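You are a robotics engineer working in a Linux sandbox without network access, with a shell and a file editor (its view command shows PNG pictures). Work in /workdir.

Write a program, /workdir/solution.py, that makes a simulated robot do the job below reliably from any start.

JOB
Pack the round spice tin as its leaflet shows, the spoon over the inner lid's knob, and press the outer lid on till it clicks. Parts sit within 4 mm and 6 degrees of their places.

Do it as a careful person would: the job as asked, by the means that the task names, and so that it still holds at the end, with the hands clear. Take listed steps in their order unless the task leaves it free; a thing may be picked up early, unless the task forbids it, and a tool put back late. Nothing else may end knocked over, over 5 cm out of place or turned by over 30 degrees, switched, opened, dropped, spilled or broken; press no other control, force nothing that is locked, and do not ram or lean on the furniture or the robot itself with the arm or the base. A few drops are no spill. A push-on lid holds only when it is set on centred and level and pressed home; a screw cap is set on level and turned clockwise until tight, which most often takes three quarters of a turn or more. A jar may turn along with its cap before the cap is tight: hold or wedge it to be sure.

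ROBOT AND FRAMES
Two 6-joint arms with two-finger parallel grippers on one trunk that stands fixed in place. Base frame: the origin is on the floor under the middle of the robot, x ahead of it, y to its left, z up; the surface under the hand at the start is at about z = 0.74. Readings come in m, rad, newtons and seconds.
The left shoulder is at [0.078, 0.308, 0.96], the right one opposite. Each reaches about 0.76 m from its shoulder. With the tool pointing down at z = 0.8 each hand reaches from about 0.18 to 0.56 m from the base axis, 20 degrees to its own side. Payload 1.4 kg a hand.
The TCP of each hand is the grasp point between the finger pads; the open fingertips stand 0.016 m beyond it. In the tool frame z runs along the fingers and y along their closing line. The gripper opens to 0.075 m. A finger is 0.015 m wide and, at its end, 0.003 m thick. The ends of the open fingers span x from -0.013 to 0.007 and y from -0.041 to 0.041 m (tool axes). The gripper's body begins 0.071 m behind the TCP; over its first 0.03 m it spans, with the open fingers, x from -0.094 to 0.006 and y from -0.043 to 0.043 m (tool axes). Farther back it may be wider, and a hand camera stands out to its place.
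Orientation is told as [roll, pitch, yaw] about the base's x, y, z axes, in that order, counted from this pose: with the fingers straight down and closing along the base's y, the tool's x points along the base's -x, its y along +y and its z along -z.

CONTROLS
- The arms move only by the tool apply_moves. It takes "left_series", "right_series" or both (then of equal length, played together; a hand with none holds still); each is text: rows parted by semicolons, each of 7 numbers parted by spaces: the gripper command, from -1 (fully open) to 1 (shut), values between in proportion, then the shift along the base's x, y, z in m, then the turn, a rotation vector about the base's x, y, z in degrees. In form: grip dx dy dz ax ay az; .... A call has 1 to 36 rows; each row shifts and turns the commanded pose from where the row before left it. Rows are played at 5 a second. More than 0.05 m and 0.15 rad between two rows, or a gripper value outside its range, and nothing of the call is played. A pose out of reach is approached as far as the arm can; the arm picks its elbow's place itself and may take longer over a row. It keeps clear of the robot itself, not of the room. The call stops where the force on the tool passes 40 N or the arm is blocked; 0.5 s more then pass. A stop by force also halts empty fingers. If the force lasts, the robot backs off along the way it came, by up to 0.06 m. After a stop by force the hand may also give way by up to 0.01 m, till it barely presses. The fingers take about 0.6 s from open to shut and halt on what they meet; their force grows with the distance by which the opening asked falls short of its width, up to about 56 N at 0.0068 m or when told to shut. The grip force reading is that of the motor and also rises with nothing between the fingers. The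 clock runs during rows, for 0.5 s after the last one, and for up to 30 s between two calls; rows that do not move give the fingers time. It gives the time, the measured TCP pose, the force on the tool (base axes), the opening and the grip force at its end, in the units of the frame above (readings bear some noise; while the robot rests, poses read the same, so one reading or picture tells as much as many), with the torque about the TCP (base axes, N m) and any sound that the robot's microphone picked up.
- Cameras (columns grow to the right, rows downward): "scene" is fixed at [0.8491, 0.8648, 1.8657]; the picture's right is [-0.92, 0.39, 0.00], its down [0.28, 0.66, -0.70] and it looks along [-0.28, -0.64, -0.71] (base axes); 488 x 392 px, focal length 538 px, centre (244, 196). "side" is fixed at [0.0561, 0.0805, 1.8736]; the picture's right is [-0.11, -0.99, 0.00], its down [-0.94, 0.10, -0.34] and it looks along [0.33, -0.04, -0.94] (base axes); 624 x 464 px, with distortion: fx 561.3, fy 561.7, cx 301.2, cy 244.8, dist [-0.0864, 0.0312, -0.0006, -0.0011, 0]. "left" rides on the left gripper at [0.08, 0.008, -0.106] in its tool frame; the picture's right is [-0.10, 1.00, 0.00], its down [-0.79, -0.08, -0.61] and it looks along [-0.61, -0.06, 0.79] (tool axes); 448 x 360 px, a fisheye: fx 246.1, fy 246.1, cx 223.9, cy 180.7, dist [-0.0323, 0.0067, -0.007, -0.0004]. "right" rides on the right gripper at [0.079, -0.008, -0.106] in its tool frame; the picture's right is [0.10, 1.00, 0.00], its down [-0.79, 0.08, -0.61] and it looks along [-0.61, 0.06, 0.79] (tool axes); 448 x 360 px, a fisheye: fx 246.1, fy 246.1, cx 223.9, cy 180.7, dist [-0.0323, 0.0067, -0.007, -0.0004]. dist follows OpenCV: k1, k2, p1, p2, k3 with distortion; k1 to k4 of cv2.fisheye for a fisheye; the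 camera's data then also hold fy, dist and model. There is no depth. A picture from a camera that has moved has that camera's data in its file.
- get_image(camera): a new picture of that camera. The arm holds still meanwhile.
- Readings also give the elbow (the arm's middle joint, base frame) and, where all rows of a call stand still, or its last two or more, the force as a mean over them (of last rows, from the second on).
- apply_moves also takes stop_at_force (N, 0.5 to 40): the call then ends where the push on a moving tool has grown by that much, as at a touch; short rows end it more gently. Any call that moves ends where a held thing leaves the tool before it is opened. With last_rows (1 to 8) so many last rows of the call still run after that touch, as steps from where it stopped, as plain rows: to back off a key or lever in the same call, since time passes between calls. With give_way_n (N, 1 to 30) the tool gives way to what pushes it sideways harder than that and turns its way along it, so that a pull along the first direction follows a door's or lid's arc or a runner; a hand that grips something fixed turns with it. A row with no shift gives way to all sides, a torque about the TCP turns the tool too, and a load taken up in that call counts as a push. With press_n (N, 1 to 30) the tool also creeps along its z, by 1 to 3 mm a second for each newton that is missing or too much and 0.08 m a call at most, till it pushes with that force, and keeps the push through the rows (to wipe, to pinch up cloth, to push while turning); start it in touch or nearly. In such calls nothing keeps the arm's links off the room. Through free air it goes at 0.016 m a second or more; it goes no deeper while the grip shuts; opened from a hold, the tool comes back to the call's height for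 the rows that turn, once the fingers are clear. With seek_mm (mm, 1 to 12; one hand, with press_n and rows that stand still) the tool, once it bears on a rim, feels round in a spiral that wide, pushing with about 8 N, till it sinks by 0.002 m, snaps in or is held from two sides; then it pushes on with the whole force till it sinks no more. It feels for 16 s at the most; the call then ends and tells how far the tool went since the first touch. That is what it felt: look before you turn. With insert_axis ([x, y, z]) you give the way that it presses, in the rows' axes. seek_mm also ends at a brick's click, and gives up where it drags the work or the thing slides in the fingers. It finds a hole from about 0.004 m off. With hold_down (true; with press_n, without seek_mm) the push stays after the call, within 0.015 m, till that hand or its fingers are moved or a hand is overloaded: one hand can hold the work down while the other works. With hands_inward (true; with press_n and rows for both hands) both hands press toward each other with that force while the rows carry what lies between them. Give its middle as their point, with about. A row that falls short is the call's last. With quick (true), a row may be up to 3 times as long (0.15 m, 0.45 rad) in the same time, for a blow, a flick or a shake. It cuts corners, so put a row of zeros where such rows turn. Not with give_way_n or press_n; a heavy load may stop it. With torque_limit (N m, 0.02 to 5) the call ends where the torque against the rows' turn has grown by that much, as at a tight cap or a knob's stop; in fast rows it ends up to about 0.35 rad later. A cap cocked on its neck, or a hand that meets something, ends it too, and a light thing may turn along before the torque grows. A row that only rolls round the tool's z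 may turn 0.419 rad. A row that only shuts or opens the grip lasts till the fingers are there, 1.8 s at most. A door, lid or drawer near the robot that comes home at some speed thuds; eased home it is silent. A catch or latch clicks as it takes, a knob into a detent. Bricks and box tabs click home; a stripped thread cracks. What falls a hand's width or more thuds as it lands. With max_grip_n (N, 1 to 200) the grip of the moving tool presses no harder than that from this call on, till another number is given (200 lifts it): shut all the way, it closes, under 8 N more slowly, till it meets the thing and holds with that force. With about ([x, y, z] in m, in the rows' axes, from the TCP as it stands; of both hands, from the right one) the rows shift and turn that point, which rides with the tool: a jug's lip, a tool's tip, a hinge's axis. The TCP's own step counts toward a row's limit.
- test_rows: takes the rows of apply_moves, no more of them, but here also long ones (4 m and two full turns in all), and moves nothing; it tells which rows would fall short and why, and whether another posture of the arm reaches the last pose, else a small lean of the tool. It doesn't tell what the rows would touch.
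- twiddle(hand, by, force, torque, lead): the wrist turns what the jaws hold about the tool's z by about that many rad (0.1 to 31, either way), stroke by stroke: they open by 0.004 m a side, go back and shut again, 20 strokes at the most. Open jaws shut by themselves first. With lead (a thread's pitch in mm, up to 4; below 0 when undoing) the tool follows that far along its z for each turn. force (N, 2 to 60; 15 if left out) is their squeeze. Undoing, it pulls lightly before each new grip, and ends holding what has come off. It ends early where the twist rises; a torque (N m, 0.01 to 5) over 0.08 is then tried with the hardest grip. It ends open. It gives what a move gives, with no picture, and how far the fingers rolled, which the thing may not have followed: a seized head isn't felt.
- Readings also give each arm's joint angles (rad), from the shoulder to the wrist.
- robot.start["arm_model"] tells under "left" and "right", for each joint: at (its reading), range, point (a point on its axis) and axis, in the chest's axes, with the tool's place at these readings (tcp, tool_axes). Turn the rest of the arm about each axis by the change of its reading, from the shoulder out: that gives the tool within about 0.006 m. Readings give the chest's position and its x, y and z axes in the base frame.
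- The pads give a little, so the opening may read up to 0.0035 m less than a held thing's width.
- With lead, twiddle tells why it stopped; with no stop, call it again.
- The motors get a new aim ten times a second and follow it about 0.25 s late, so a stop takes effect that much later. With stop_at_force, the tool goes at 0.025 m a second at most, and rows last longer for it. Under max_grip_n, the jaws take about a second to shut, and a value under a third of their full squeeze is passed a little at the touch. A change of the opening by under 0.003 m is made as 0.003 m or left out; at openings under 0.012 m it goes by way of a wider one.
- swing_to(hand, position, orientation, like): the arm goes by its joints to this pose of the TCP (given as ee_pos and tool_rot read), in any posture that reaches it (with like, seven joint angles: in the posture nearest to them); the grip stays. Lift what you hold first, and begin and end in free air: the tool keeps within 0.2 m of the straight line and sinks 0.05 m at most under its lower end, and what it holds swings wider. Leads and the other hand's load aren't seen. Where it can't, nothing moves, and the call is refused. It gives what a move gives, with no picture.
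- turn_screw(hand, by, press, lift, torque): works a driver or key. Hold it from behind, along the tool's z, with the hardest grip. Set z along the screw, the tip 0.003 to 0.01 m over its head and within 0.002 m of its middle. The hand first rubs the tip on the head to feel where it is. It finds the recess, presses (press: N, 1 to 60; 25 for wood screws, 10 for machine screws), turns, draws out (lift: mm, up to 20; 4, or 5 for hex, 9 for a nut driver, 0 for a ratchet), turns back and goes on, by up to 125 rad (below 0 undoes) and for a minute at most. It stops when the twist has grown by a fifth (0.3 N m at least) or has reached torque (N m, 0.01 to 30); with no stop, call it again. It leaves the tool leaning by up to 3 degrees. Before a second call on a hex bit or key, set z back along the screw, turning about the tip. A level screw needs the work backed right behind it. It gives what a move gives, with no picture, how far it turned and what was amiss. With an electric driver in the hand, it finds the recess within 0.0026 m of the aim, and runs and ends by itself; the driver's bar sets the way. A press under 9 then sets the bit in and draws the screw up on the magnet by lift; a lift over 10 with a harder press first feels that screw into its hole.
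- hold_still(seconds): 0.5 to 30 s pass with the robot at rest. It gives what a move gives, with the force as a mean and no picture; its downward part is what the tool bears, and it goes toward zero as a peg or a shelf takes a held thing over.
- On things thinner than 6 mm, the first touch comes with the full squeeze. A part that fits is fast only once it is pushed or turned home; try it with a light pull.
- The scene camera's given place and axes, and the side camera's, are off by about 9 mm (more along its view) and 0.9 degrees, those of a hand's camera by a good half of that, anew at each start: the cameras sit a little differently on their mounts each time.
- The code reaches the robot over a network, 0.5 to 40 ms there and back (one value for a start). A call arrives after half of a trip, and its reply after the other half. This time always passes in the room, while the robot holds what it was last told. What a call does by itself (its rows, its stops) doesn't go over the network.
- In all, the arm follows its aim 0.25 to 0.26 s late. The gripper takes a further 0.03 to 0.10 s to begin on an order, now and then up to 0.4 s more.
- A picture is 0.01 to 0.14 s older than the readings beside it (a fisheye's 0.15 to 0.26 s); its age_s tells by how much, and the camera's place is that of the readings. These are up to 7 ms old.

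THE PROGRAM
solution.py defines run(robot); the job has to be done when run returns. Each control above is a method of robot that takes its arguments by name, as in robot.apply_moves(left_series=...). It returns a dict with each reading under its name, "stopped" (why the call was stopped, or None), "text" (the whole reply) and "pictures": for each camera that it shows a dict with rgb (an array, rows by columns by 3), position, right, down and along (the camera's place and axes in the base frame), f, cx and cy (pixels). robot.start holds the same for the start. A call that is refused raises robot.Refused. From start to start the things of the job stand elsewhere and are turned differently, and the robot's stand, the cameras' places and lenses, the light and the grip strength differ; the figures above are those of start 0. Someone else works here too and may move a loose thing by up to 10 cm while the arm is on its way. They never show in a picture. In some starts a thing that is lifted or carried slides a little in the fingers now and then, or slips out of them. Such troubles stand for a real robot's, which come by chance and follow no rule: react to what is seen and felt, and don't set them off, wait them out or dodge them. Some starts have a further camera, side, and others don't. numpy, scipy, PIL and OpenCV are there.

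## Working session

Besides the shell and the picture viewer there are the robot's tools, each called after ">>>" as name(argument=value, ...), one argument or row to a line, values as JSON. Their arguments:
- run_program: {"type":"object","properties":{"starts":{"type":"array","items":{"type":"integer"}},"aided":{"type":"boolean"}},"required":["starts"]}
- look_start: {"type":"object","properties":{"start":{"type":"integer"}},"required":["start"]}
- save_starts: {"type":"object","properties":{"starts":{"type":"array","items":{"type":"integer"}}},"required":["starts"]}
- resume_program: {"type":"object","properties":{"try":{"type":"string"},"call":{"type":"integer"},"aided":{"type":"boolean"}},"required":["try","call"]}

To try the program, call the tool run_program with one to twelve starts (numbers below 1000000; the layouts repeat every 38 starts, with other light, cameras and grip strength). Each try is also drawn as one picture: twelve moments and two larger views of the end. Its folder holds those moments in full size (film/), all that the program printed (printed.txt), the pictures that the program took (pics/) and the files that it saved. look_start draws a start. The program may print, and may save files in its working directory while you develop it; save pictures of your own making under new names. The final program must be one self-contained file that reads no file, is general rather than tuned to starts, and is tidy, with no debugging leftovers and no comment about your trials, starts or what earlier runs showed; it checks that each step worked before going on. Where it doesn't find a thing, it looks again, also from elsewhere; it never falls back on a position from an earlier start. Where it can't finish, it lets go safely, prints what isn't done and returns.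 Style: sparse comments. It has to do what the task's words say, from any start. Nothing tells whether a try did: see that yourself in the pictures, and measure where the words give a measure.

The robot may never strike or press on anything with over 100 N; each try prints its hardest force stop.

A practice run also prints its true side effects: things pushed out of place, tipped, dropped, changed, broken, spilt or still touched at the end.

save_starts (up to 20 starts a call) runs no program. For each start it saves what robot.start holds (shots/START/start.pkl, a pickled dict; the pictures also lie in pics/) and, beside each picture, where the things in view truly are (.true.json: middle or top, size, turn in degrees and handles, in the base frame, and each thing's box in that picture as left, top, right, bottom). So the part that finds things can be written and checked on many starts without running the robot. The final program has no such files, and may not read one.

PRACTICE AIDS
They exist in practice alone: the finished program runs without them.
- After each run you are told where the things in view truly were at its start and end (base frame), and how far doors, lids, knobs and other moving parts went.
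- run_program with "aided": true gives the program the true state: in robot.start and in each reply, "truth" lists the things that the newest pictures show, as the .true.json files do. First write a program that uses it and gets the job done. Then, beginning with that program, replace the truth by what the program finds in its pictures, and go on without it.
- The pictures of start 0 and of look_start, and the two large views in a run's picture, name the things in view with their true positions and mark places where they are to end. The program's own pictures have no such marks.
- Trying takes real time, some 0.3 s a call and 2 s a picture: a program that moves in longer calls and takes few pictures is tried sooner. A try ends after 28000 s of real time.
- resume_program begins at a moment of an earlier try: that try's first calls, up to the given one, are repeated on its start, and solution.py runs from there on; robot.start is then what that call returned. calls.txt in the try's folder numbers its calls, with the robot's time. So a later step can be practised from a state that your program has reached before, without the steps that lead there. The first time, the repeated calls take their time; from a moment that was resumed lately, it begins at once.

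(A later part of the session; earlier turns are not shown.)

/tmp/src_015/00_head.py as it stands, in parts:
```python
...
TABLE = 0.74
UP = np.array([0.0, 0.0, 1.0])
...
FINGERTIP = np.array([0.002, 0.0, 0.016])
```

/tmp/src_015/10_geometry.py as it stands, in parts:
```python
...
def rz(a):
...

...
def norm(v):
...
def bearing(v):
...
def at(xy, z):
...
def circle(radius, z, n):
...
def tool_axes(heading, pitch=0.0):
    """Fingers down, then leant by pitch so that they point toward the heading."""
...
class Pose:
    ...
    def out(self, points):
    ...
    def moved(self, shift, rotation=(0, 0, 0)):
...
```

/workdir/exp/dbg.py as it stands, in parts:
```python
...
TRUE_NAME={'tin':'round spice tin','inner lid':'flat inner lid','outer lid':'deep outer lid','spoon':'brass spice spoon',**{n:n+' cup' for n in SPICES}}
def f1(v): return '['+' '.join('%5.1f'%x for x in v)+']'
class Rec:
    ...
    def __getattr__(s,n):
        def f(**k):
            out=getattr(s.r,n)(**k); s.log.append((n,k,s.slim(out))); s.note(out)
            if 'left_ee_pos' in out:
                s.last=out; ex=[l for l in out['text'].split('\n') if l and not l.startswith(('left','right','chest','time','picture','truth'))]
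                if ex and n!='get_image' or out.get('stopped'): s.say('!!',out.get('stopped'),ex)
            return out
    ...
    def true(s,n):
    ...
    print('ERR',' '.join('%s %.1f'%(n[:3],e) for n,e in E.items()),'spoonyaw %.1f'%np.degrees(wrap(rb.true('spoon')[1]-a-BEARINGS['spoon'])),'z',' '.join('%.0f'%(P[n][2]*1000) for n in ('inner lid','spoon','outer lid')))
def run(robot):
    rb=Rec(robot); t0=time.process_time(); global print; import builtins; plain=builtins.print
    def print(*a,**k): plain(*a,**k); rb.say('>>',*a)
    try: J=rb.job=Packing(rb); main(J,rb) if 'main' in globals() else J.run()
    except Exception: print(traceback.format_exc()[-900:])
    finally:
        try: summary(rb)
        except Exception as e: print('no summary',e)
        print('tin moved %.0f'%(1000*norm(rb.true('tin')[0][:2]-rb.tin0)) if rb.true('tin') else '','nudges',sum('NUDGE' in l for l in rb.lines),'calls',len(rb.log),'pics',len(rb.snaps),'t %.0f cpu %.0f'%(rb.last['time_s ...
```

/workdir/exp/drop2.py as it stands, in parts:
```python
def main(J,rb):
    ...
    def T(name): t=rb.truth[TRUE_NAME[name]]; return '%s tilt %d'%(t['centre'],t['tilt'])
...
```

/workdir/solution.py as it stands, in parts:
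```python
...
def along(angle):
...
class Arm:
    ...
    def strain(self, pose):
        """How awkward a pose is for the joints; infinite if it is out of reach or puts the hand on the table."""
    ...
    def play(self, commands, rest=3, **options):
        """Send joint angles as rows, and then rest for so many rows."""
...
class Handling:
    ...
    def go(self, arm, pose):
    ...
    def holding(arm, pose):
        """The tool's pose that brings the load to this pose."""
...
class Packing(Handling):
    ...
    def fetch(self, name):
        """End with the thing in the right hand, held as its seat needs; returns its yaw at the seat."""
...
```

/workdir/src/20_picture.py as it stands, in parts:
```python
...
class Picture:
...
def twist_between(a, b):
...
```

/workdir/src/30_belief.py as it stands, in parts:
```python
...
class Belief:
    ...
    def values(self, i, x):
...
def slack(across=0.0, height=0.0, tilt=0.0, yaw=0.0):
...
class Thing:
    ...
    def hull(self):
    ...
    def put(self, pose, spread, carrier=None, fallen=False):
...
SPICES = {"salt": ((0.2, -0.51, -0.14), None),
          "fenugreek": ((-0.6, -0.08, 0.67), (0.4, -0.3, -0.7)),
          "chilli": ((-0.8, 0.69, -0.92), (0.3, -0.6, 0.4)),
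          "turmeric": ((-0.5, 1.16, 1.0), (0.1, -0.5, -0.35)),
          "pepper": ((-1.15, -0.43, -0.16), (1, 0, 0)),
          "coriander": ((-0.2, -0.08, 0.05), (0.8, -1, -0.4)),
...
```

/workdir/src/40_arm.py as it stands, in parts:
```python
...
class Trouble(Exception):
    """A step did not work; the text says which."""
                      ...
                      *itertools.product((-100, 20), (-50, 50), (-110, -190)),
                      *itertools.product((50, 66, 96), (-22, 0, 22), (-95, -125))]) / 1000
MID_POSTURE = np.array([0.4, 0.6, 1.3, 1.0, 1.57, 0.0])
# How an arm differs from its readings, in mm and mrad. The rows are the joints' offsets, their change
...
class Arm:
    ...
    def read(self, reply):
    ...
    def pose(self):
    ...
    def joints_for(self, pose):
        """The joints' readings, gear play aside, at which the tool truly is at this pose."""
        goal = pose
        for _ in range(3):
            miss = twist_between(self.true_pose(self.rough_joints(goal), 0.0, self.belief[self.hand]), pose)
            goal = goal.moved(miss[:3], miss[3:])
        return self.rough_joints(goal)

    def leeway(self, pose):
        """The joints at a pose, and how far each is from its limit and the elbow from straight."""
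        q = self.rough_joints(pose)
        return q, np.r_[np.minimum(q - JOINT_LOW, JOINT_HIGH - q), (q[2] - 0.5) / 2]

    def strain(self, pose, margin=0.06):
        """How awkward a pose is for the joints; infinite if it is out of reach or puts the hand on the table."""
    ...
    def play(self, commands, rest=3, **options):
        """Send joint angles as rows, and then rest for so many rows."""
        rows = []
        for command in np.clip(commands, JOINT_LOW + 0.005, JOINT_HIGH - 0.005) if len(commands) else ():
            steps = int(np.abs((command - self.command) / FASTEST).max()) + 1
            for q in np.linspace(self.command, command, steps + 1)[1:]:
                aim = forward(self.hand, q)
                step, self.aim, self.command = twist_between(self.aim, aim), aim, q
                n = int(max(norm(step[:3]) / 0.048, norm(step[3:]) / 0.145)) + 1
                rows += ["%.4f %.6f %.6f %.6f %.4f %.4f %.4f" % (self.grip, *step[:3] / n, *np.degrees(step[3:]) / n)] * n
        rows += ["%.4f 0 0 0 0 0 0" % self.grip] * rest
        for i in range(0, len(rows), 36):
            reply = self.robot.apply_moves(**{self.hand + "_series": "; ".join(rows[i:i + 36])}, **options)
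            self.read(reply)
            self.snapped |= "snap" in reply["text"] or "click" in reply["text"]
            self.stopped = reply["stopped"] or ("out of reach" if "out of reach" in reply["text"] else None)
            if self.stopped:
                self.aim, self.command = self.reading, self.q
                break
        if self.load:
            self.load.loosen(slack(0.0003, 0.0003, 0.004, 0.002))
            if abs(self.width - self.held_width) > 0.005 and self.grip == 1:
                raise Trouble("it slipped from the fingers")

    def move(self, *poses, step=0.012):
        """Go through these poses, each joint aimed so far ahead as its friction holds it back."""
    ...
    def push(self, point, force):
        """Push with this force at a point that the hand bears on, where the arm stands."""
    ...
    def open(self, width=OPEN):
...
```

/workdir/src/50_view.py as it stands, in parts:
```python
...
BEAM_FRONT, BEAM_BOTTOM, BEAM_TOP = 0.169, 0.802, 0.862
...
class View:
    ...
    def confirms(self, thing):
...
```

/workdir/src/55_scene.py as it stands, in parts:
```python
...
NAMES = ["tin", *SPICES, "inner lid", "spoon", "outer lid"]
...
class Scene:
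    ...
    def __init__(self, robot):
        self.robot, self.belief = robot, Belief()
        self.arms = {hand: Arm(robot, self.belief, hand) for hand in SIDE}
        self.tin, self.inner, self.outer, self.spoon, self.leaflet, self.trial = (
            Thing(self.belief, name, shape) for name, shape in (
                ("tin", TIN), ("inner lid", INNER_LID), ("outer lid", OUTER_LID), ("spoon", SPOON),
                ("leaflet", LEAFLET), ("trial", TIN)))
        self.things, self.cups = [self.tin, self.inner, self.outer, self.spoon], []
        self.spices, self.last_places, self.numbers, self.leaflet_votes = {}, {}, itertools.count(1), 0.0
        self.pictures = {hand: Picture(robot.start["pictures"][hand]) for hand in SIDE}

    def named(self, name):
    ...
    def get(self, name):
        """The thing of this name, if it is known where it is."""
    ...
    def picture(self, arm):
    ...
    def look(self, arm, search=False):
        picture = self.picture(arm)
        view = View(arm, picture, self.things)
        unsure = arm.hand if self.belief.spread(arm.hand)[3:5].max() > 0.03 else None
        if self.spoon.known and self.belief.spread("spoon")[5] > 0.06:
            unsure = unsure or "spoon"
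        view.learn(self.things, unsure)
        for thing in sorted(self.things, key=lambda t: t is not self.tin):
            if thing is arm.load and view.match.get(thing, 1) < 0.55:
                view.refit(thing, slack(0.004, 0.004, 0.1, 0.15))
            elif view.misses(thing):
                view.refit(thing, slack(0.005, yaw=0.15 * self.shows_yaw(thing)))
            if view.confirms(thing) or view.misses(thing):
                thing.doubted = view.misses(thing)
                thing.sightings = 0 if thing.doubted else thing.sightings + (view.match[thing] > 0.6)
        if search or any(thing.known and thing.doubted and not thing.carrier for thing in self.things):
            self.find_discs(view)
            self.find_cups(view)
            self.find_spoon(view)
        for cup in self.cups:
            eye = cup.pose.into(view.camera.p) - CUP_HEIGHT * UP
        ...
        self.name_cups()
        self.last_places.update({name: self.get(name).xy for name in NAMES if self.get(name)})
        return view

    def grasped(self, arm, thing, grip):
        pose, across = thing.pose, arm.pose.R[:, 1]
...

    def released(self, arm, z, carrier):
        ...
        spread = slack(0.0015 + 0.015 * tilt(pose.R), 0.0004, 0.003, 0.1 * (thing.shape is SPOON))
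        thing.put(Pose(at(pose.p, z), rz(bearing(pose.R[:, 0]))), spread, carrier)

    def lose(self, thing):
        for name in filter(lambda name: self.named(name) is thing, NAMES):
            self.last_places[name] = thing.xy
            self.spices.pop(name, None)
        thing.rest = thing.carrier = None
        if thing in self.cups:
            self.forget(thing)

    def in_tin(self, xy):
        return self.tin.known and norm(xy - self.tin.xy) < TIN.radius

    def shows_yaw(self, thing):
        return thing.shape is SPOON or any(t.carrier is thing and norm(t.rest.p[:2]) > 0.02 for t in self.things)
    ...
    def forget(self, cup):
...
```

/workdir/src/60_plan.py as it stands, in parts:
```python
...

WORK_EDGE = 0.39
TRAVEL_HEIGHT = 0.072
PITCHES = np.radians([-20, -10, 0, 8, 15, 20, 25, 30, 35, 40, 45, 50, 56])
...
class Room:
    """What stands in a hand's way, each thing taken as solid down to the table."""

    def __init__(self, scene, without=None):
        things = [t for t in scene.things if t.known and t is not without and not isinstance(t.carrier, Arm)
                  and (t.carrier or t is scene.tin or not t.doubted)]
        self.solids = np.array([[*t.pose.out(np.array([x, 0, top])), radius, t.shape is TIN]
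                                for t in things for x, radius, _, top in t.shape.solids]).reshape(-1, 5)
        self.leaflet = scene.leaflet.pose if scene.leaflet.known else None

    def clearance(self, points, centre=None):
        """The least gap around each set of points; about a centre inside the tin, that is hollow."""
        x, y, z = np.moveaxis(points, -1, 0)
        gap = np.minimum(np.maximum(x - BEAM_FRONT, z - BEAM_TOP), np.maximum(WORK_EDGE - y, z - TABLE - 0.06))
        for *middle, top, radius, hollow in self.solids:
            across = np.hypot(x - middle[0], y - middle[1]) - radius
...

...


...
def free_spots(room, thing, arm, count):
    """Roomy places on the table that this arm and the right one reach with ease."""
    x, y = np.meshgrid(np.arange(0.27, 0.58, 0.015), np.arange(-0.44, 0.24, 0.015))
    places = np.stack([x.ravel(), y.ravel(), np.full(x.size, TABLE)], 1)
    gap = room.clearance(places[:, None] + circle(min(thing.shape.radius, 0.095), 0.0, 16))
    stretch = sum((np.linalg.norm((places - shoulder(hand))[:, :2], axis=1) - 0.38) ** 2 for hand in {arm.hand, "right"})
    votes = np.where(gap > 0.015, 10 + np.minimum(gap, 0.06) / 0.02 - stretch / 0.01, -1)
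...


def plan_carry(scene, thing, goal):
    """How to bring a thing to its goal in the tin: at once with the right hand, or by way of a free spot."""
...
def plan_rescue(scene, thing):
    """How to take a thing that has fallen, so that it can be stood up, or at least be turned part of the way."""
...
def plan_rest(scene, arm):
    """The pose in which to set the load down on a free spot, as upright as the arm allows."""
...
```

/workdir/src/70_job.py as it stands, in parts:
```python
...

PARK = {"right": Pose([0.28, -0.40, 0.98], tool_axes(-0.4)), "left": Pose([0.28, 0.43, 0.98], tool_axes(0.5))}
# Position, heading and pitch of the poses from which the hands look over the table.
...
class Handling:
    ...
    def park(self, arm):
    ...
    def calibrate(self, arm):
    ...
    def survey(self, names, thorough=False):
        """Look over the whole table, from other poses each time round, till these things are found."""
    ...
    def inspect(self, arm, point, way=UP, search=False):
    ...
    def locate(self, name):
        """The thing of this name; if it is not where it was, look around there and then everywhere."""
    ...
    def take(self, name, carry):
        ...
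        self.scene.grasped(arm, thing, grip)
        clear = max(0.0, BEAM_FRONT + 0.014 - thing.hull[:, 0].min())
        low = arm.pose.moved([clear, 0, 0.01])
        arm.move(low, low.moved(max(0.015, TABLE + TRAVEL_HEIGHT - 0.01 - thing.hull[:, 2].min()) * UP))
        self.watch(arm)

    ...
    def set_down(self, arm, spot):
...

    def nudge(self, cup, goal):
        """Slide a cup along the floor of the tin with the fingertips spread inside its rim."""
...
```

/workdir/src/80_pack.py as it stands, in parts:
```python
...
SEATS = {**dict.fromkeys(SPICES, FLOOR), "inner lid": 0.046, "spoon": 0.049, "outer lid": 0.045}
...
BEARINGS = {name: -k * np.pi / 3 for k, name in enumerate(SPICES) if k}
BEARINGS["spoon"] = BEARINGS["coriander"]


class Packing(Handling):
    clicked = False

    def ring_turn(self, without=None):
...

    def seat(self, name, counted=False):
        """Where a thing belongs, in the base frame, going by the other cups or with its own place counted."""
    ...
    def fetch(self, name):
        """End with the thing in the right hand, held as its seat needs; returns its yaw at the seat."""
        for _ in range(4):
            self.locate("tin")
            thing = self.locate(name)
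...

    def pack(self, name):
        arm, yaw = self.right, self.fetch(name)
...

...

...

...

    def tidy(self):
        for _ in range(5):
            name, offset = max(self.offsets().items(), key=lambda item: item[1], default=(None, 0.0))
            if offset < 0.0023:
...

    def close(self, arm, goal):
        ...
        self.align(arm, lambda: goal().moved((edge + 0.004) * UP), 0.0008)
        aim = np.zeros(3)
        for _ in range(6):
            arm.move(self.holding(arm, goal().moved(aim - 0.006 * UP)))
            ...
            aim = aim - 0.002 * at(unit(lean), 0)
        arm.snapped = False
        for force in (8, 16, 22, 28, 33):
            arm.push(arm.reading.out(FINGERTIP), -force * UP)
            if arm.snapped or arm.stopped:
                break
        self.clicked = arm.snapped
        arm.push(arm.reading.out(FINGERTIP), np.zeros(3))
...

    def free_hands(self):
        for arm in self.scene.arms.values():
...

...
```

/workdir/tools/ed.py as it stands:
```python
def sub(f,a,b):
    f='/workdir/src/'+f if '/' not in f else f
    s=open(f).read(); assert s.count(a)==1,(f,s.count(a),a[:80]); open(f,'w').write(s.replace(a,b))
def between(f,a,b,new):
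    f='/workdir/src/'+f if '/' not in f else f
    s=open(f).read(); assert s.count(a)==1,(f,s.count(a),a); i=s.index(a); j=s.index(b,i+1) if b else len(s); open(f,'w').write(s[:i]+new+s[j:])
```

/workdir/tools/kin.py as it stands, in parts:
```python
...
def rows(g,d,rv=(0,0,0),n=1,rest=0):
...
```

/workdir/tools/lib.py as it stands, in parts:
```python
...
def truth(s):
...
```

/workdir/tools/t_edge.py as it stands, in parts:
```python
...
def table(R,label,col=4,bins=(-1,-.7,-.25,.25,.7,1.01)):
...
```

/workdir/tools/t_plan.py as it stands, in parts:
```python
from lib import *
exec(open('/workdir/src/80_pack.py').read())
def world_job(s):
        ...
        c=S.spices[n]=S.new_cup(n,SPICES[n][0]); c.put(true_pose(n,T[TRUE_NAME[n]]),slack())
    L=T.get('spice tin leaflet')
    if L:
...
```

View /workdir/view/a.png

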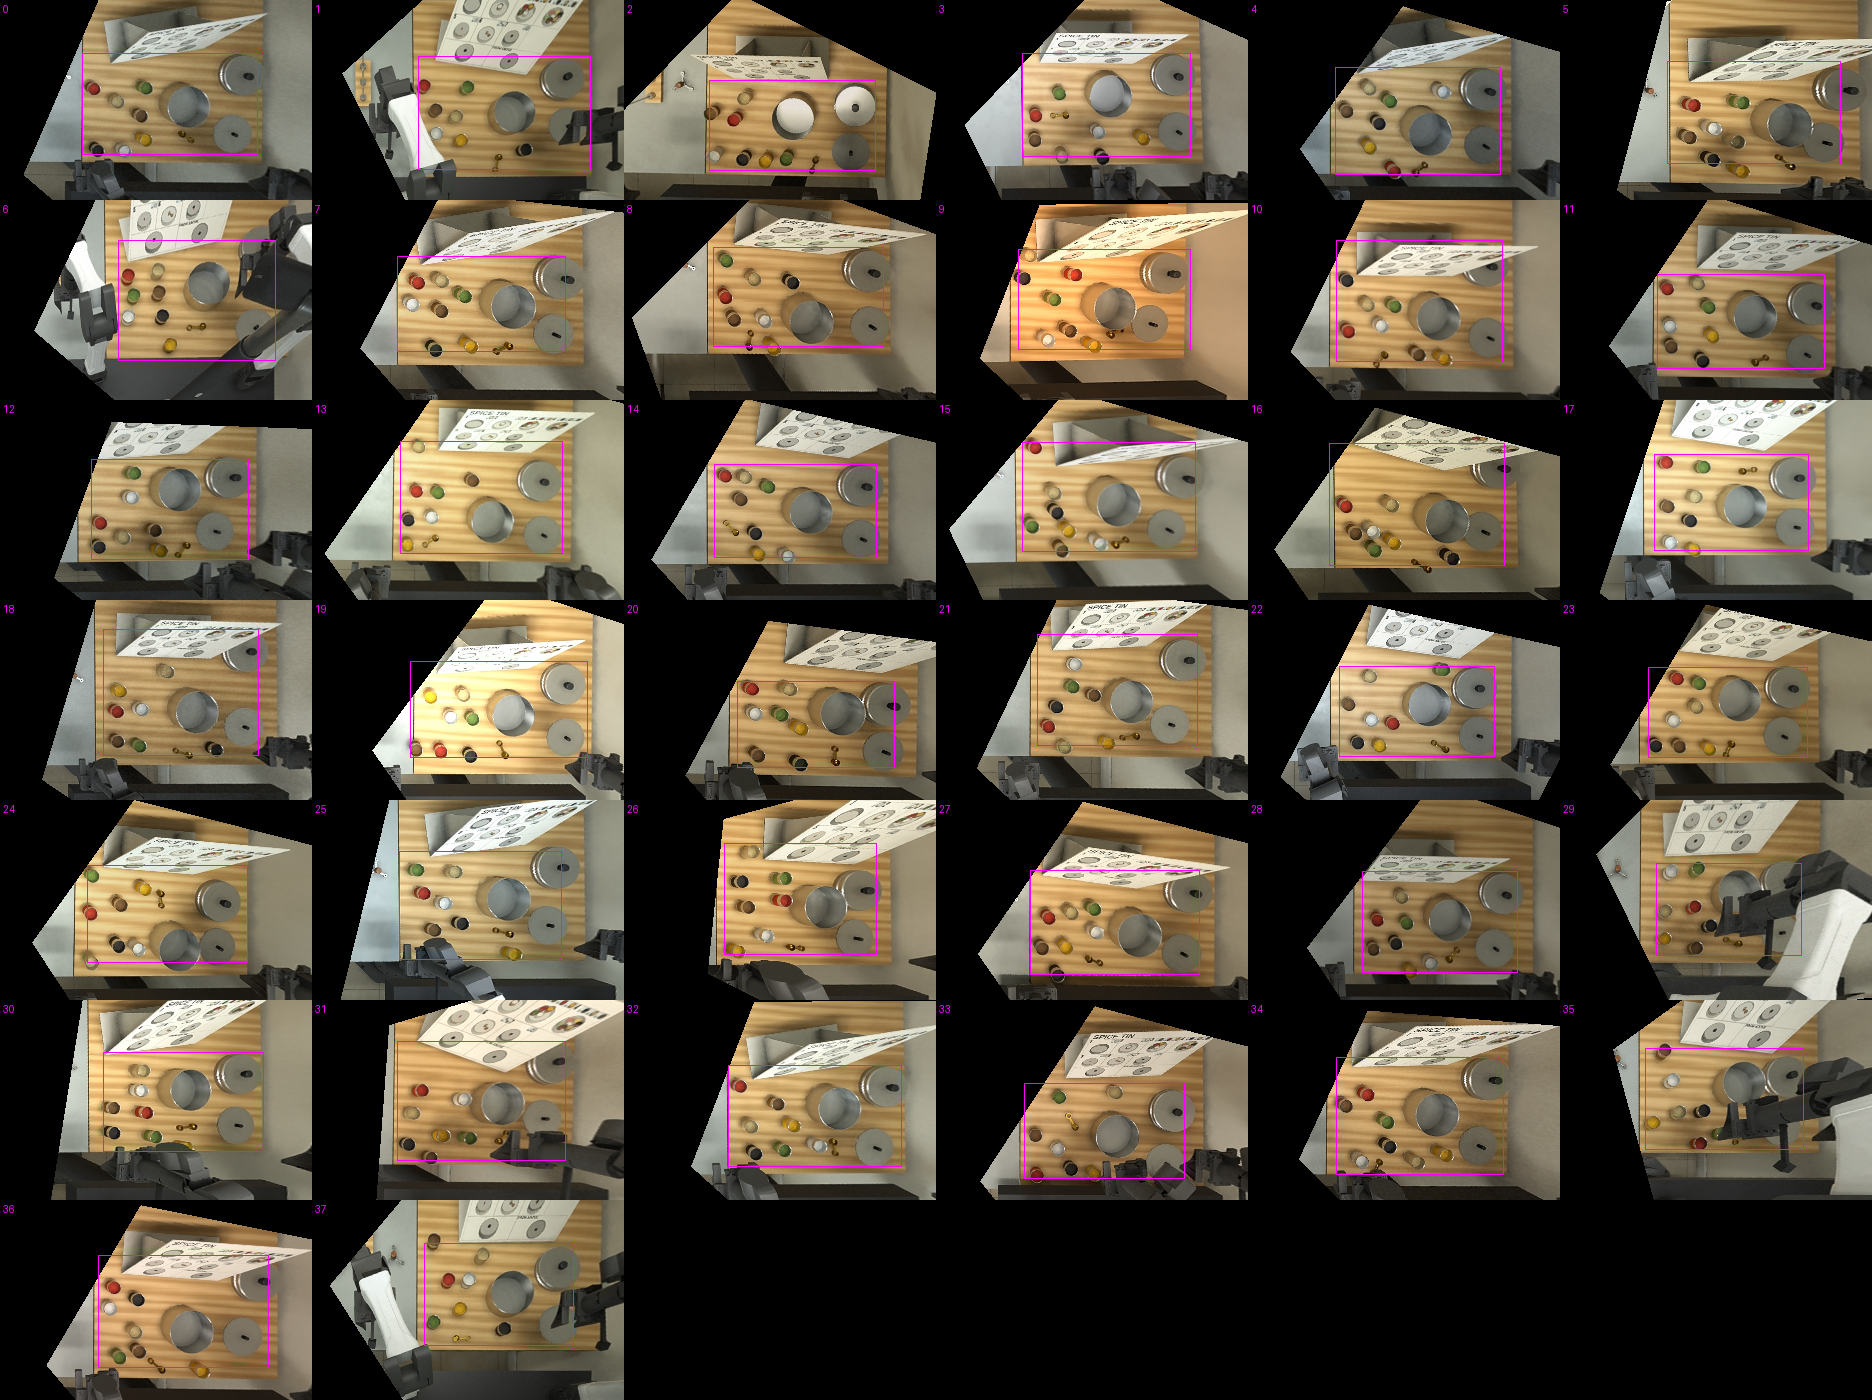

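```bash
cd /workdir/tools; export OMP_NUM_THREADS=1 OPENBLAS_NUM_THREADS=1; cp -r ../src /tmp/src_016; python3 - <<'E'
from ed import *
sub('40_arm.py','''                      *itertools.product((50, 66, 96), (-22, 0, 22), (-95, -125))]) / 1000
''','''                      *itertools.product((50, 66, 96), (-22, 0, 22), (-95, -125)),
                      *circle(45, -240, 8) - [44, 0, 0]]) / 1000
''')
sub('40_arm.py','''            reply = self.robot.apply_moves(**{self.hand + "_series": "; ".join(rows[i:i + 36])}, **options)
            self.read(reply)
''','''            try:
                reply = self.robot.apply_moves(**{self.hand + "_series": "; ".join(rows[i:i + 36])}, **options)
            except self.robot.Refused as refusal:
                self.aim, self.command = self.reading, self.q
                raise Trouble(f"a move was refused ({refusal})") from refusal
            self.read(reply)
''')
sub('55_scene.py','''        self.pictures = {hand: Picture(robot.start''','''        # The corners of the rectangle that is known to be table. It grows to take in every part seen on it.
        self.table = np.array([[0.30, -0.45], [0.56, 0.17]])
        self.pictures = {hand: Picture(robot.start''')
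sub('55_scene.py','''        self.last_places.update({name: self.get(name).xy for name in NAMES if self.get(name)})
''','''        for name in filter(self.get, NAMES):
            thing = self.get(name)
            self.last_places[name] = thing.xy
            if thing.sightings > 1 and not thing.carrier and not thing.fallen and view.confirms(thing):
                self.take_in(thing)
''')
sub('55_scene.py','''    def grasped(self''','''    def take_in(self, thing):
        corners = np.vstack([self.table, thing.hull[:, :2]])
        self.table = np.array([corners.min(0), corners.max(0)])

    def grasped(self''')
sub('55_scene.py','''        thing.put(Pose(at(pose.p, z), rz(bearing(pose.R[:, 0]))), spread, carrier)
''','''        thing.put(Pose(at(pose.p, z), rz(bearing(pose.R[:, 0]))), spread, carrier)
        thing.sightings = 0 if carrier else thing.sightings
''')
sub('55_scene.py','''        if thing in self.cups:
            self.forget(thing)

    def in_tin''','''        if thing in self.cups:
            self.forget(thing)
        for other in self.things:
            if other.known and norm(other.xy - place) < 0.15:
                other.sightings = 0 if other.carrier else min(other.sightings, 1)

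    def in_tin''')
sub('55_scene.py','''    def lose(self, thing):
        for name in filter(lambda name: self.named(name) is thing, NAMES):
            self.last_places[name] = thing.xy
''','''    def lose(self, thing):
        """It is no longer known where the thing is, and what stands near has to be seen again."""
        place = thing.xy
        for name in filter(lambda name: self.named(name) is thing, NAMES):
            self.last_places[name] = place
''')
sub('60_plan.py','WORK_EDGE = 0.39\n','')
sub('60_plan.py','''    """What stands in a hand's way, each thing taken as solid down to the table."""
''','''    """What stands in a hand's way, each thing taken as solid down to the table.

    A wall runs along the table's right edge, and the things of another job stand beyond its left edge.
    """
''')
sub('60_plan.py','''        self.leaflet = scene.leaflet.pose if scene.leaflet.known else None
''','''        self.leaflet = scene.leaflet.pose if scene.leaflet.known else None
        self.table, self.wall = scene.table, scene.table[0, 1] - 0.012
''')
sub('60_plan.py','''        gap = np.minimum(np.maximum(x - BEAM_FRONT, z - BEAM_TOP), np.maximum(WORK_EDGE - y, z - TABLE - 0.06))
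''','''        gap = np.minimum(np.maximum(x - BEAM_FRONT, z - BEAM_TOP), y - self.wall)
        for beyond in (0.04, 0.16):
            gap = np.minimum(gap, np.maximum(self.table[1, 1] - y, z - TABLE - 2 * beyond) + beyond)
''')
between('60_plan.py','    x, y = np.meshgrid(np.arange(0.27, 0.58','    stretch = sum','''    radius = min(thing.shape.radius, 0.095)
    near, far = np.maximum(room.table[0] + radius + 0.015, [0.27, -0.42]), np.minimum(room.table[1] - radius, [0.58, 0.24])
    x, y = np.meshgrid(np.arange(near[0], far[0], 0.015), np.arange(near[1], far[1], 0.015))
    places = np.stack([x.ravel(), y.ravel(), np.full(x.size, TABLE)], 1)
    gap = room.clearance(places[:, None] + circle(radius, 0.0, 16))
''')
sub('70_job.py','"right": Pose([0.28, -0.40, 0.98], tool_axes(-0.4))','"right": Pose([0.28, -0.37, 0.98], tool_axes(-0.1))')
sub('70_job.py','''        clear = max(0.0, BEAM_FRONT + 0.014 - thing.hull[:, 0].min())
        low = arm.pose.moved([clear, 0, 0.01])
''','''        clear = np.maximum(np.array([BEAM_FRONT + 0.014, Room(self.scene).wall + 0.02]) - thing.hull[:, :2].min(0), 0)
        low = arm.pose.moved(at(clear, 0.01))
''')
sub('70_job.py','''    def nudge(self''','''    def stand_up(self, name):
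        """The thing of this name, standing; if it has fallen, it is first set upright on a free spot."""
        for _ in range(3):
            thing = self.locate(name)
            if not thing.fallen:
                return thing
            carry = plan_rescue(self.scene, thing)
            self.take(name, carry)
            self.set_down(carry.arm, plan_rest(self.scene, carry.arm))
        raise Trouble("it does not stand")

    def free_hands(self):
        """Set down what is still held, and take note of what has slipped."""
        for arm in self.scene.arms.values():
            if arm.load and abs(arm.width - arm.held_width) < 0.005:
                self.set_down(arm, plan_rest(self.scene, arm))
            elif arm.load:
                self.scene.lose(arm.load)
                arm.load = None
                arm.move(arm.pose.moved(max(0.01, TABLE + 0.13 - arm.pose.p[2]) * UP))
                arm.open()
            elif arm.grip > 0.9:
                arm.open(arm.width + 0.02)

    def nudge(self''')
between('80_pack.py','        for _ in range(4):\n            self.locate("tin")','    def pack(self','''        for _ in range(3):
            thing = self.stand_up(name)
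            self.locate("tin")
            carry = plan_carry(self.scene, thing, self.seat(name))
            self.take(name, carry)
            if carry.spot is None:
                return carry.yaw
            self.set_down(carry.arm, Pose(carry.spot, rz(carry.yaw)))
        raise Trouble("it cannot be taken the right way")

''')
sub('80_pack.py','''        aim = np.zeros(3)
''','''        aim, arm.snapped = np.zeros(3), False
''')
sub('80_pack.py','''        arm.snapped = False
        for force in (8, 16, 22, 28, 33):
            arm.push(arm.reading.out(FINGERTIP), -force * UP)
            if arm.snapped or arm.stopped:
                break
''','''        for force in (8, 16, 22, 27, 32, 37):
            if not arm.snapped:
                arm.push(arm.reading.out(FINGERTIP), -force * UP)
''')
sub('80_pack.py','''class Packing(Handling):
    clicked = False
''','''class GaveUp(Exception):
    """A thing could not be packed, though it was tried again and again."""


class Packing(Handling):
    def __init__(self, robot):
        super().__init__(robot)
        self.clicked, self.attempts = False, collections.Counter()
''')
sub('80_pack.py','''BEARINGS["spoon"] = BEARINGS["coriander"]
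''','''BEARINGS["spoon"] = BEARINGS["coriander"]
# What has to be seen in its place before a thing goes in.
BEFORE = {**{name: NAMES[1:k] for k, name in enumerate(NAMES)}, "spoon": ["inner lid"], "outer lid": ["spoon"]}
''')
between('80_pack.py','    def free_hands(self):',None,'''    def confirm(self, thing):
        """Look at a packed thing till a picture shows it; it is lost if they show that it is not there."""
        for way in (UP, *circle(0.4, 1.0, 3)):
            if thing.sightings:
                return
            self.inspect(self.right, thing.hull.mean(0), way)
        if thing.doubted:
            self.scene.lose(thing)

    def in_place(self, name):
        """Whether the thing is seen in its seat, or so near to it that a cup only needs a nudge."""
        if name == "outer lid":
            return self.clicked
        if self.scene.get(name) and self.scene.get(name).carrier:
            self.confirm(self.scene.get(name))
        thing = self.locate(name)
        miss, limit = twist_between(thing.frame, self.seat(name)), 0.01 if name in SPICES else 0.004
        if norm(miss[:2]) > limit or abs(miss[2]) > 0.004 or norm(miss[3:]) > 0.06:
            return False
        if not thing.carrier:
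            seated = Pose(at(thing.xy, TABLE + SEATS[name]), rz(bearing(thing.pose.R[:, 0])))
            thing.put(seated, slack(0.002, 0.0004, 0.003), self.tin)
        return True

    def see_to(self, name):
        """Pack the thing unless it is in its place, and start afresh whenever a step fails."""
        while True:
            try:
                self.free_hands()
                if self.in_place(name):
                    return
                if self.attempts[name] < 8:
                    self.stand_up(name)
                    self.locate("tin")
                    for earlier in BEFORE[name]:
                        self.see_to(earlier)
                    self.tidy()
                    self.pack(name)
            except Trouble as trouble:
                print(f"{name}: {trouble}")
                if self.scene.get(name):
                    self.scene.get(name).sightings = 0
            self.attempts[name] += 1
            if self.attempts[name] > 8:
                raise GaveUp(f"the {name} could not be put in its place")

    def run(self):
        for arm in self.scene.arms.values():
            self.calibrate(arm)
        self.survey(NAMES, thorough=True)
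        for name in NAMES[1:]:
            self.see_to(name)

    def withdraw(self):
        """Leave both hands empty and clear of the things."""
        for step in (self.free_hands, self.free_hands, *[lambda a=arm: self.park(a) for arm in self.scene.arms.values()]):
            try:
                step()
            except Trouble as trouble:
                print(f"On withdrawing: {trouble}")

    def left_to_do(self):
        return [name for name in NAMES[1:] if name == "outer lid" and not self.clicked
                or not (self.scene.get(name) and self.scene.get(name).carrier is self.tin)]
''')
sub('80_pack.py','''    def tidy(self):
        for _ in range(5):
''','''    def tidy(self):
        for _ in range(0 if self.scene.inner.carrier else 5):
''')
open('/workdir/src/90_run.py','w').write('''
def run(robot):
    job = Packing(robot)
    try:
        job.run()
    except (Trouble, GaveUp, np.linalg.LinAlgError) as trouble:
        print(f"Stopped: {trouble}")
    job.withdraw()
    left = job.left_to_do()
    print("Not packed: " + ", ".join(left) if left else "The tin is packed and its lid has clicked.")
''')
sub('/workdir/tools/t_plan.py','''    L=T.get('spice''','''    for t in S.things: S.take_in(t)
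    L=T.get('spice''')
sub('/workdir/exp/dbg.py',"main(J,rb) if 'main' in globals() else J.run()","main(J,rb) if 'main' in globals() else (J.run(),J.withdraw(),J.left_to_do() and print('LEFT',J.left_to_do()))")
sub('/workdir/exp/dbg.py',"not l.startswith(('left','right','chest','time','picture','truth'))","not l.startswith(('left','right','chest','time','picture','truth','stops so'))")
sub('/workdir/exp/dbg.py',"        print('tin moved","        for l in rb.lines:\n            if '!!' in l and 'snap' not in l and 'left the tool' not in l: plain(l[:150])\n        print('tin moved")
E
python3 t_plan.py $(seq 0 18) > /tmp/plan_a.txt &  python3 t_plan.py $(seq 19 37) > /tmp/plan_b.txt; wait; cat /tmp/plan_a.txt /tmp/plan_b.txt
```

```text
0 10s 37 sal:20/1 fen:L25/6 8/2 chi:L14/6 0/2 tur:14/3 pep:L0/7 14/3 cor:L8/7 20/3 cum:25/11 inn:8/1 spo:14/6 out:25/3 
1 10s 31 sal:20/1 fen:L29/7 8/2 chi:L20/6 0/2 tur:0/3 pep:14/4 cor:20/3 cum:L8/10 0/7 inn:8/1 spo:L8/11 0/4 out:25/3 
2 12s 30 sal:L0/4 14/1 fen:8/2 chi:L8/6 0/2 tur:0/3 pep:14/4 cor:L14/6 14/3 cum:L8/11 14/8 inn:8/2 spo:R0/13 8/5 out:8/0 
3 13s 65 sal:25/2 fen:L14/14 35/10 chi:L8/6 14/2 tur:14/4 pep:35/9 cor:35/7 cum:L8/17 35/14 inn:25/3 spo:L0/15 29/10 out:29/3 
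4 9s 35 sal:20/1 fen:L14/6 8/2 chi:0/3 tur:20/5 pep:29/6 cor:L20/6 14/3 cum:L8/11 0/7 inn:8/1 spo:R-20/18 0/5 out:14/1 
5 10s 32 sal:20/1 fen:20/5 chi:L14/6 0/2 tur:0/3 pep:14/3 cor:14/3 cum:L8/10 0/7 inn:8/1 spo:R0/11 0/4 out:25/2 
6 8s 40 sal:25/2 fen:L8/6 8/2 chi:L20/6 14/2 tur:0/3 pep:14/3 cor:35/7 cum:20/9 inn:8/1 spo:8/9 out:R45/7 8/1 
7 11s 38 sal:L8/4 14/1 fen:L20/6 8/2 chi:L20/7 14/3 tur:14/3 pep:25/5 cor:L25/7 25/4 cum:L8/12 20/9 inn:14/1 spo:14/7 out:25/2 
8 13s 45 sal:25/2 fen:L40/12 8/4 chi:L14/7 20/3 tur:14/3 pep:35/10 cor:L29/8 14/3 cum:L8/11 14/8 inn:8/1 spo:L0/11 20/6 out:29/4 
9 12s 43 sal:25/3 fen:L8/9 25/6 chi:L35/10 25/5 tur:14/3 pep:L25/8 14/4 cor:L45/10 20/4 cum:20/9 inn:8/1 spo:14/7 out:25/3 
10 11s 31 sal:25/2 fen:L14/6 8/2 chi:L8/6 14/2 tur:0/3 pep:L25/8 14/4 cor:L8/6 14/3 cum:14/8 inn:8/1 spo:L0/11 8/4 out:R40/6 8/0 
11 10s 36 sal:L8/3 8/0 fen:25/5 chi:L20/6 0/2 tur:14/3 pep:14/4 cor:L29/7 14/3 cum:L8/11 8/7 inn:8/2 spo:14/9 out:8/1 
12 12s 55 sal:L14/5 20/1 fen:L35/13 -10/8 chi:L14/6 14/2 tur:14/3 pep:35/8 cor:29/6 cum:29/13 inn:20/3 spo:L8/14 25/8 out:25/2 
13 15s 30 sal:L8/4 8/0 fen:L14/6 8/2 chi:L14/5 0/2 tur:L8/7 0/3 pep:L8/7 14/4 cor:L56/12 14/3 cum:L40/13 8/7 inn:8/1 spo:L8/9 14/5 out:20/1 
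14 13s 31 sal:8/0 fen:L25/6 8/2 chi:L25/7 0/2 tur:14/3 pep:20/4 cor:L29/8 20/3 cum:L8/11 14/8 inn:8/1 spo:L8/9 8/5 out:14/1 
15 10s 42 sal:14/0 fen:L8/6 8/3 chi:L50/11 14/3 tur:20/5 pep:L8/8 20/4 cor:L14/7 25/4 cum:25/12 inn:14/2 spo:20/8 out:20/2 
16 13s 37 sal:L8/4 8/0 fen:25/6 chi:L8/6 0/2 tur:14/3 pep:14/4 cor:L14/6 14/3 cum:L8/11 8/8 inn:8/1 spo:L0/11 8/4 out:35/5 
17 11s 37 sal:L8/4 14/0 fen:L40/9 8/2 chi:L40/8 0/2 tur:14/3 pep:29/7 cor:L14/7 25/4 cum:L8/13 20/10 inn:14/1 spo:R35/19 14/6 out:25/2 
18 13s 32 sal:29/3 fen:8/3 chi:L8/5 0/2 tur:L20/7 14/3 pep:14/4 cor:L50/10 14/3 cum:L8/11 14/8 inn:8/1 spo:L8/9 8/4 out:R50/8 8/0 
19 11s 32 sal:20/2 fen:8/2 chi:14/2 tur:L14/6 14/3 pep:14/4 cor:29/5 cum:L8/11 8/7 inn:8/1 spo:R0/12 0/4 out:20/2 
20 12s 34 sal:L8/4 8/0 fen:14/4 chi:L20/6 14/2 tur:0/3 pep:0/5 cor:29/5 cum:8/8 inn:0/2 spo:R8/11 8/4 out:8/1 
21 11s 45 sal:L45/8 14/0 fen:L25/8 8/3 chi:L8/6 14/2 tur:14/3 pep:L8/7 20/4 cor:25/4 cum:29/15 inn:14/1 spo:14/11 out:R45/8 20/1 
22 11s 38 sal:29/3 fen:R29/7 8/2 chi:14/2 tur:14/3 pep:29/7 cor:L25/7 20/3 cum:L8/12 20/9 inn:8/1 spo:L14/11 14/6 out:14/1 
23 14s 42 sal:L8/4 14/1 fen:L29/9 14/4 chi:L25/7 14/3 tur:14/3 pep:L8/9 20/5 cor:29/5 cum:25/12 inn:14/2 spo:R0/12 20/6 out:20/1 
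24 10s 29 sal:8/0 fen:L29/7 8/2 chi:L8/6 0/2 tur:L29/8 0/3 pep:20/5 cor:L0/7 14/3 cum:L8/10 0/7 inn:8/1 spo:14/5 out:8/0 
25 14s 36 sal:L8/4 14/0 fen:L29/7 8/2 chi:L8/5 0/2 tur:0/3 pep:20/4 cor:L29/8 25/4 cum:L8/13 20/10 inn:14/1 spo:L14/11 14/6 out:29/3 
26 12s 32 sal:14/0 fen:L40/8 8/2 chi:25/5 tur:L8/6 14/3 pep:L25/7 14/3 cor:L56/12 20/3 cum:L8/11 14/8 inn:8/1 spo:8/5 out:14/1 
27 10s 37 sal:8/0 fen:20/4 chi:L8/6 14/2 tur:14/3 pep:(blind)L0/7 14/3 cor:29/5 cum:L8/10 0/7 inn:8/2 spo:0/9 out:14/1 
28 9s 33 sal:0/1 fen:8/2 chi:L8/5 0/2 tur:(blind)0/4 pep:14/4 cor:29/5 cum:14/9 inn:8/1 spo:R8/10 0/4 out:14/1 
29 14s 51 sal:L25/6 20/1 fen:L35/11 14/5 chi:25/6 tur:L14/7 14/3 pep:25/6 cor:L8/8 29/5 cum:29/13 inn:20/2 spo:L8/12 20/8 out:20/1 
30 13s 53 sal:L25/5 20/1 fen:-10/7 chi:20/3 tur:14/3 pep:29/7 cor:L40/10 29/5 cum:L8/16 29/13 inn:20/2 spo:R0/13 25/8 out:29/3 
31 10s 40 sal:29/4 fen:8/2 chi:L14/5 0/2 tur:20/4 pep:L8/7 14/4 cor:L8/7 25/4 cum:20/10 inn:14/1 spo:14/8 out:R40/6 14/1 
32 8s 33 sal:8/0 fen:8/2 chi:L20/6 0/2 tur:0/3 pep:14/3 cor:29/4 cum:L20/11 8/7 inn:8/1 spo:0/7 out:20/2 
33 11s 35 sal:20/1 fen:L14/6 8/3 chi:(blind)L0/6 14/2 tur:(blind)0/4 pep:0/6 cor:25/4 cum:L8/11 0/7 inn:0/3 spo:L8/8 0/4 out:8/0 
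34 10s 37 sal:25/2 fen:20/5 chi:L14/6 0/3 tur:0/3 pep:14/3 cor:14/4 cum:L8/11 14/8 inn:8/1 spo:L-20/13 8/4 out:25/2 
35 10s 64 sal:L20/6 25/2 fen:29/9 chi:14/2 tur:L8/7 14/4 pep:35/8 cor:35/7 cum:L45/20 35/14 inn:25/3 spo:29/12 out:25/3 
36 11s 36 sal:L8/4 8/1 fen:20/5 chi:L20/6 0/3 tur:0/3 pep:L14/8 14/4 cor:20/4 cum:8/8 inn:8/1 spo:R0/11 0/5 out:25/3 
37 10s 42 sal:29/5 fen:25/6 chi:L25/6 0/3 tur:14/4 pep:14/4 cor:L56/13 20/3 cum:L56/18 14/8 inn:8/1 spo:8/5 out:25/3 
```

```bash
cd /workdir/tools; python3 - <<'E'
from ed import *
sub('55_scene.py','''            if other.known and norm(other.xy - place) < 0.15:
                other.sightings = 0 if other.carrier else min(other.sightings, 1)
''','''            if other.carrier is self.tin and norm(other.xy - place) < 0.15:
                other.sightings = 0
''')
sub('55_scene.py','and what stands near has to be seen again.','and what is packed nearby has to be seen again.')
E
cat > ../exp/drop3.py <<'E'
def main(J,rb):
    S=J.scene; rng=np.random.default_rng(int(abs(rb.true('tin')[0][0]*7919+rb.true('tin')[0][1]*104729)*10)%100000)
    def T(name): t=rb.truth[TRUE_NAME[name]]; return '%s tilt %d'%(f1((np.array(t['centre'])-rb.true('tin')[0])*1000),t['tilt'])
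    todo={n:['table','tin'] for n in ('inner lid','spoon','outer lid')}; todo[str(rng.choice(list(SPICES)[2:]))]=['tin']
    real=Packing.pack
    def pack(J,name):
        if not todo.get(name): return real(J,name)
        rb.name=name; mode=todo[name].pop(0); yaw=J.fetch(name); arm=J.right
        if mode=='tin':
            for _ in range(200):
                xy=S.tin.xy+rng.uniform(0,.075)*along(rng.uniform(0,7)); g=Pose(at(xy,TABLE+.075+.01*(name=='outer lid')),rz(bearing(J.seat(name).R[:,0]) if name=='spoon' else yaw))
                if arm.strain(J.holding(arm,g))<12 and xy[0]>.3: break
            J.go(arm,J.holding(arm,g))
        arm.open(); arm.play([],rest=5); S.picture(arm); print('DROP',name,mode,len(rb.log),T(name)); raise Trouble('test')
    Packing.pack=pack
    try: J.run()
    finally: J.withdraw()
E
cd ..; python3 tools/build.py exp/dbg.py exp/drop3.py; python3 -c "import ast;ast.parse(open('solution.py').read())"
```

```text
(no output)
```

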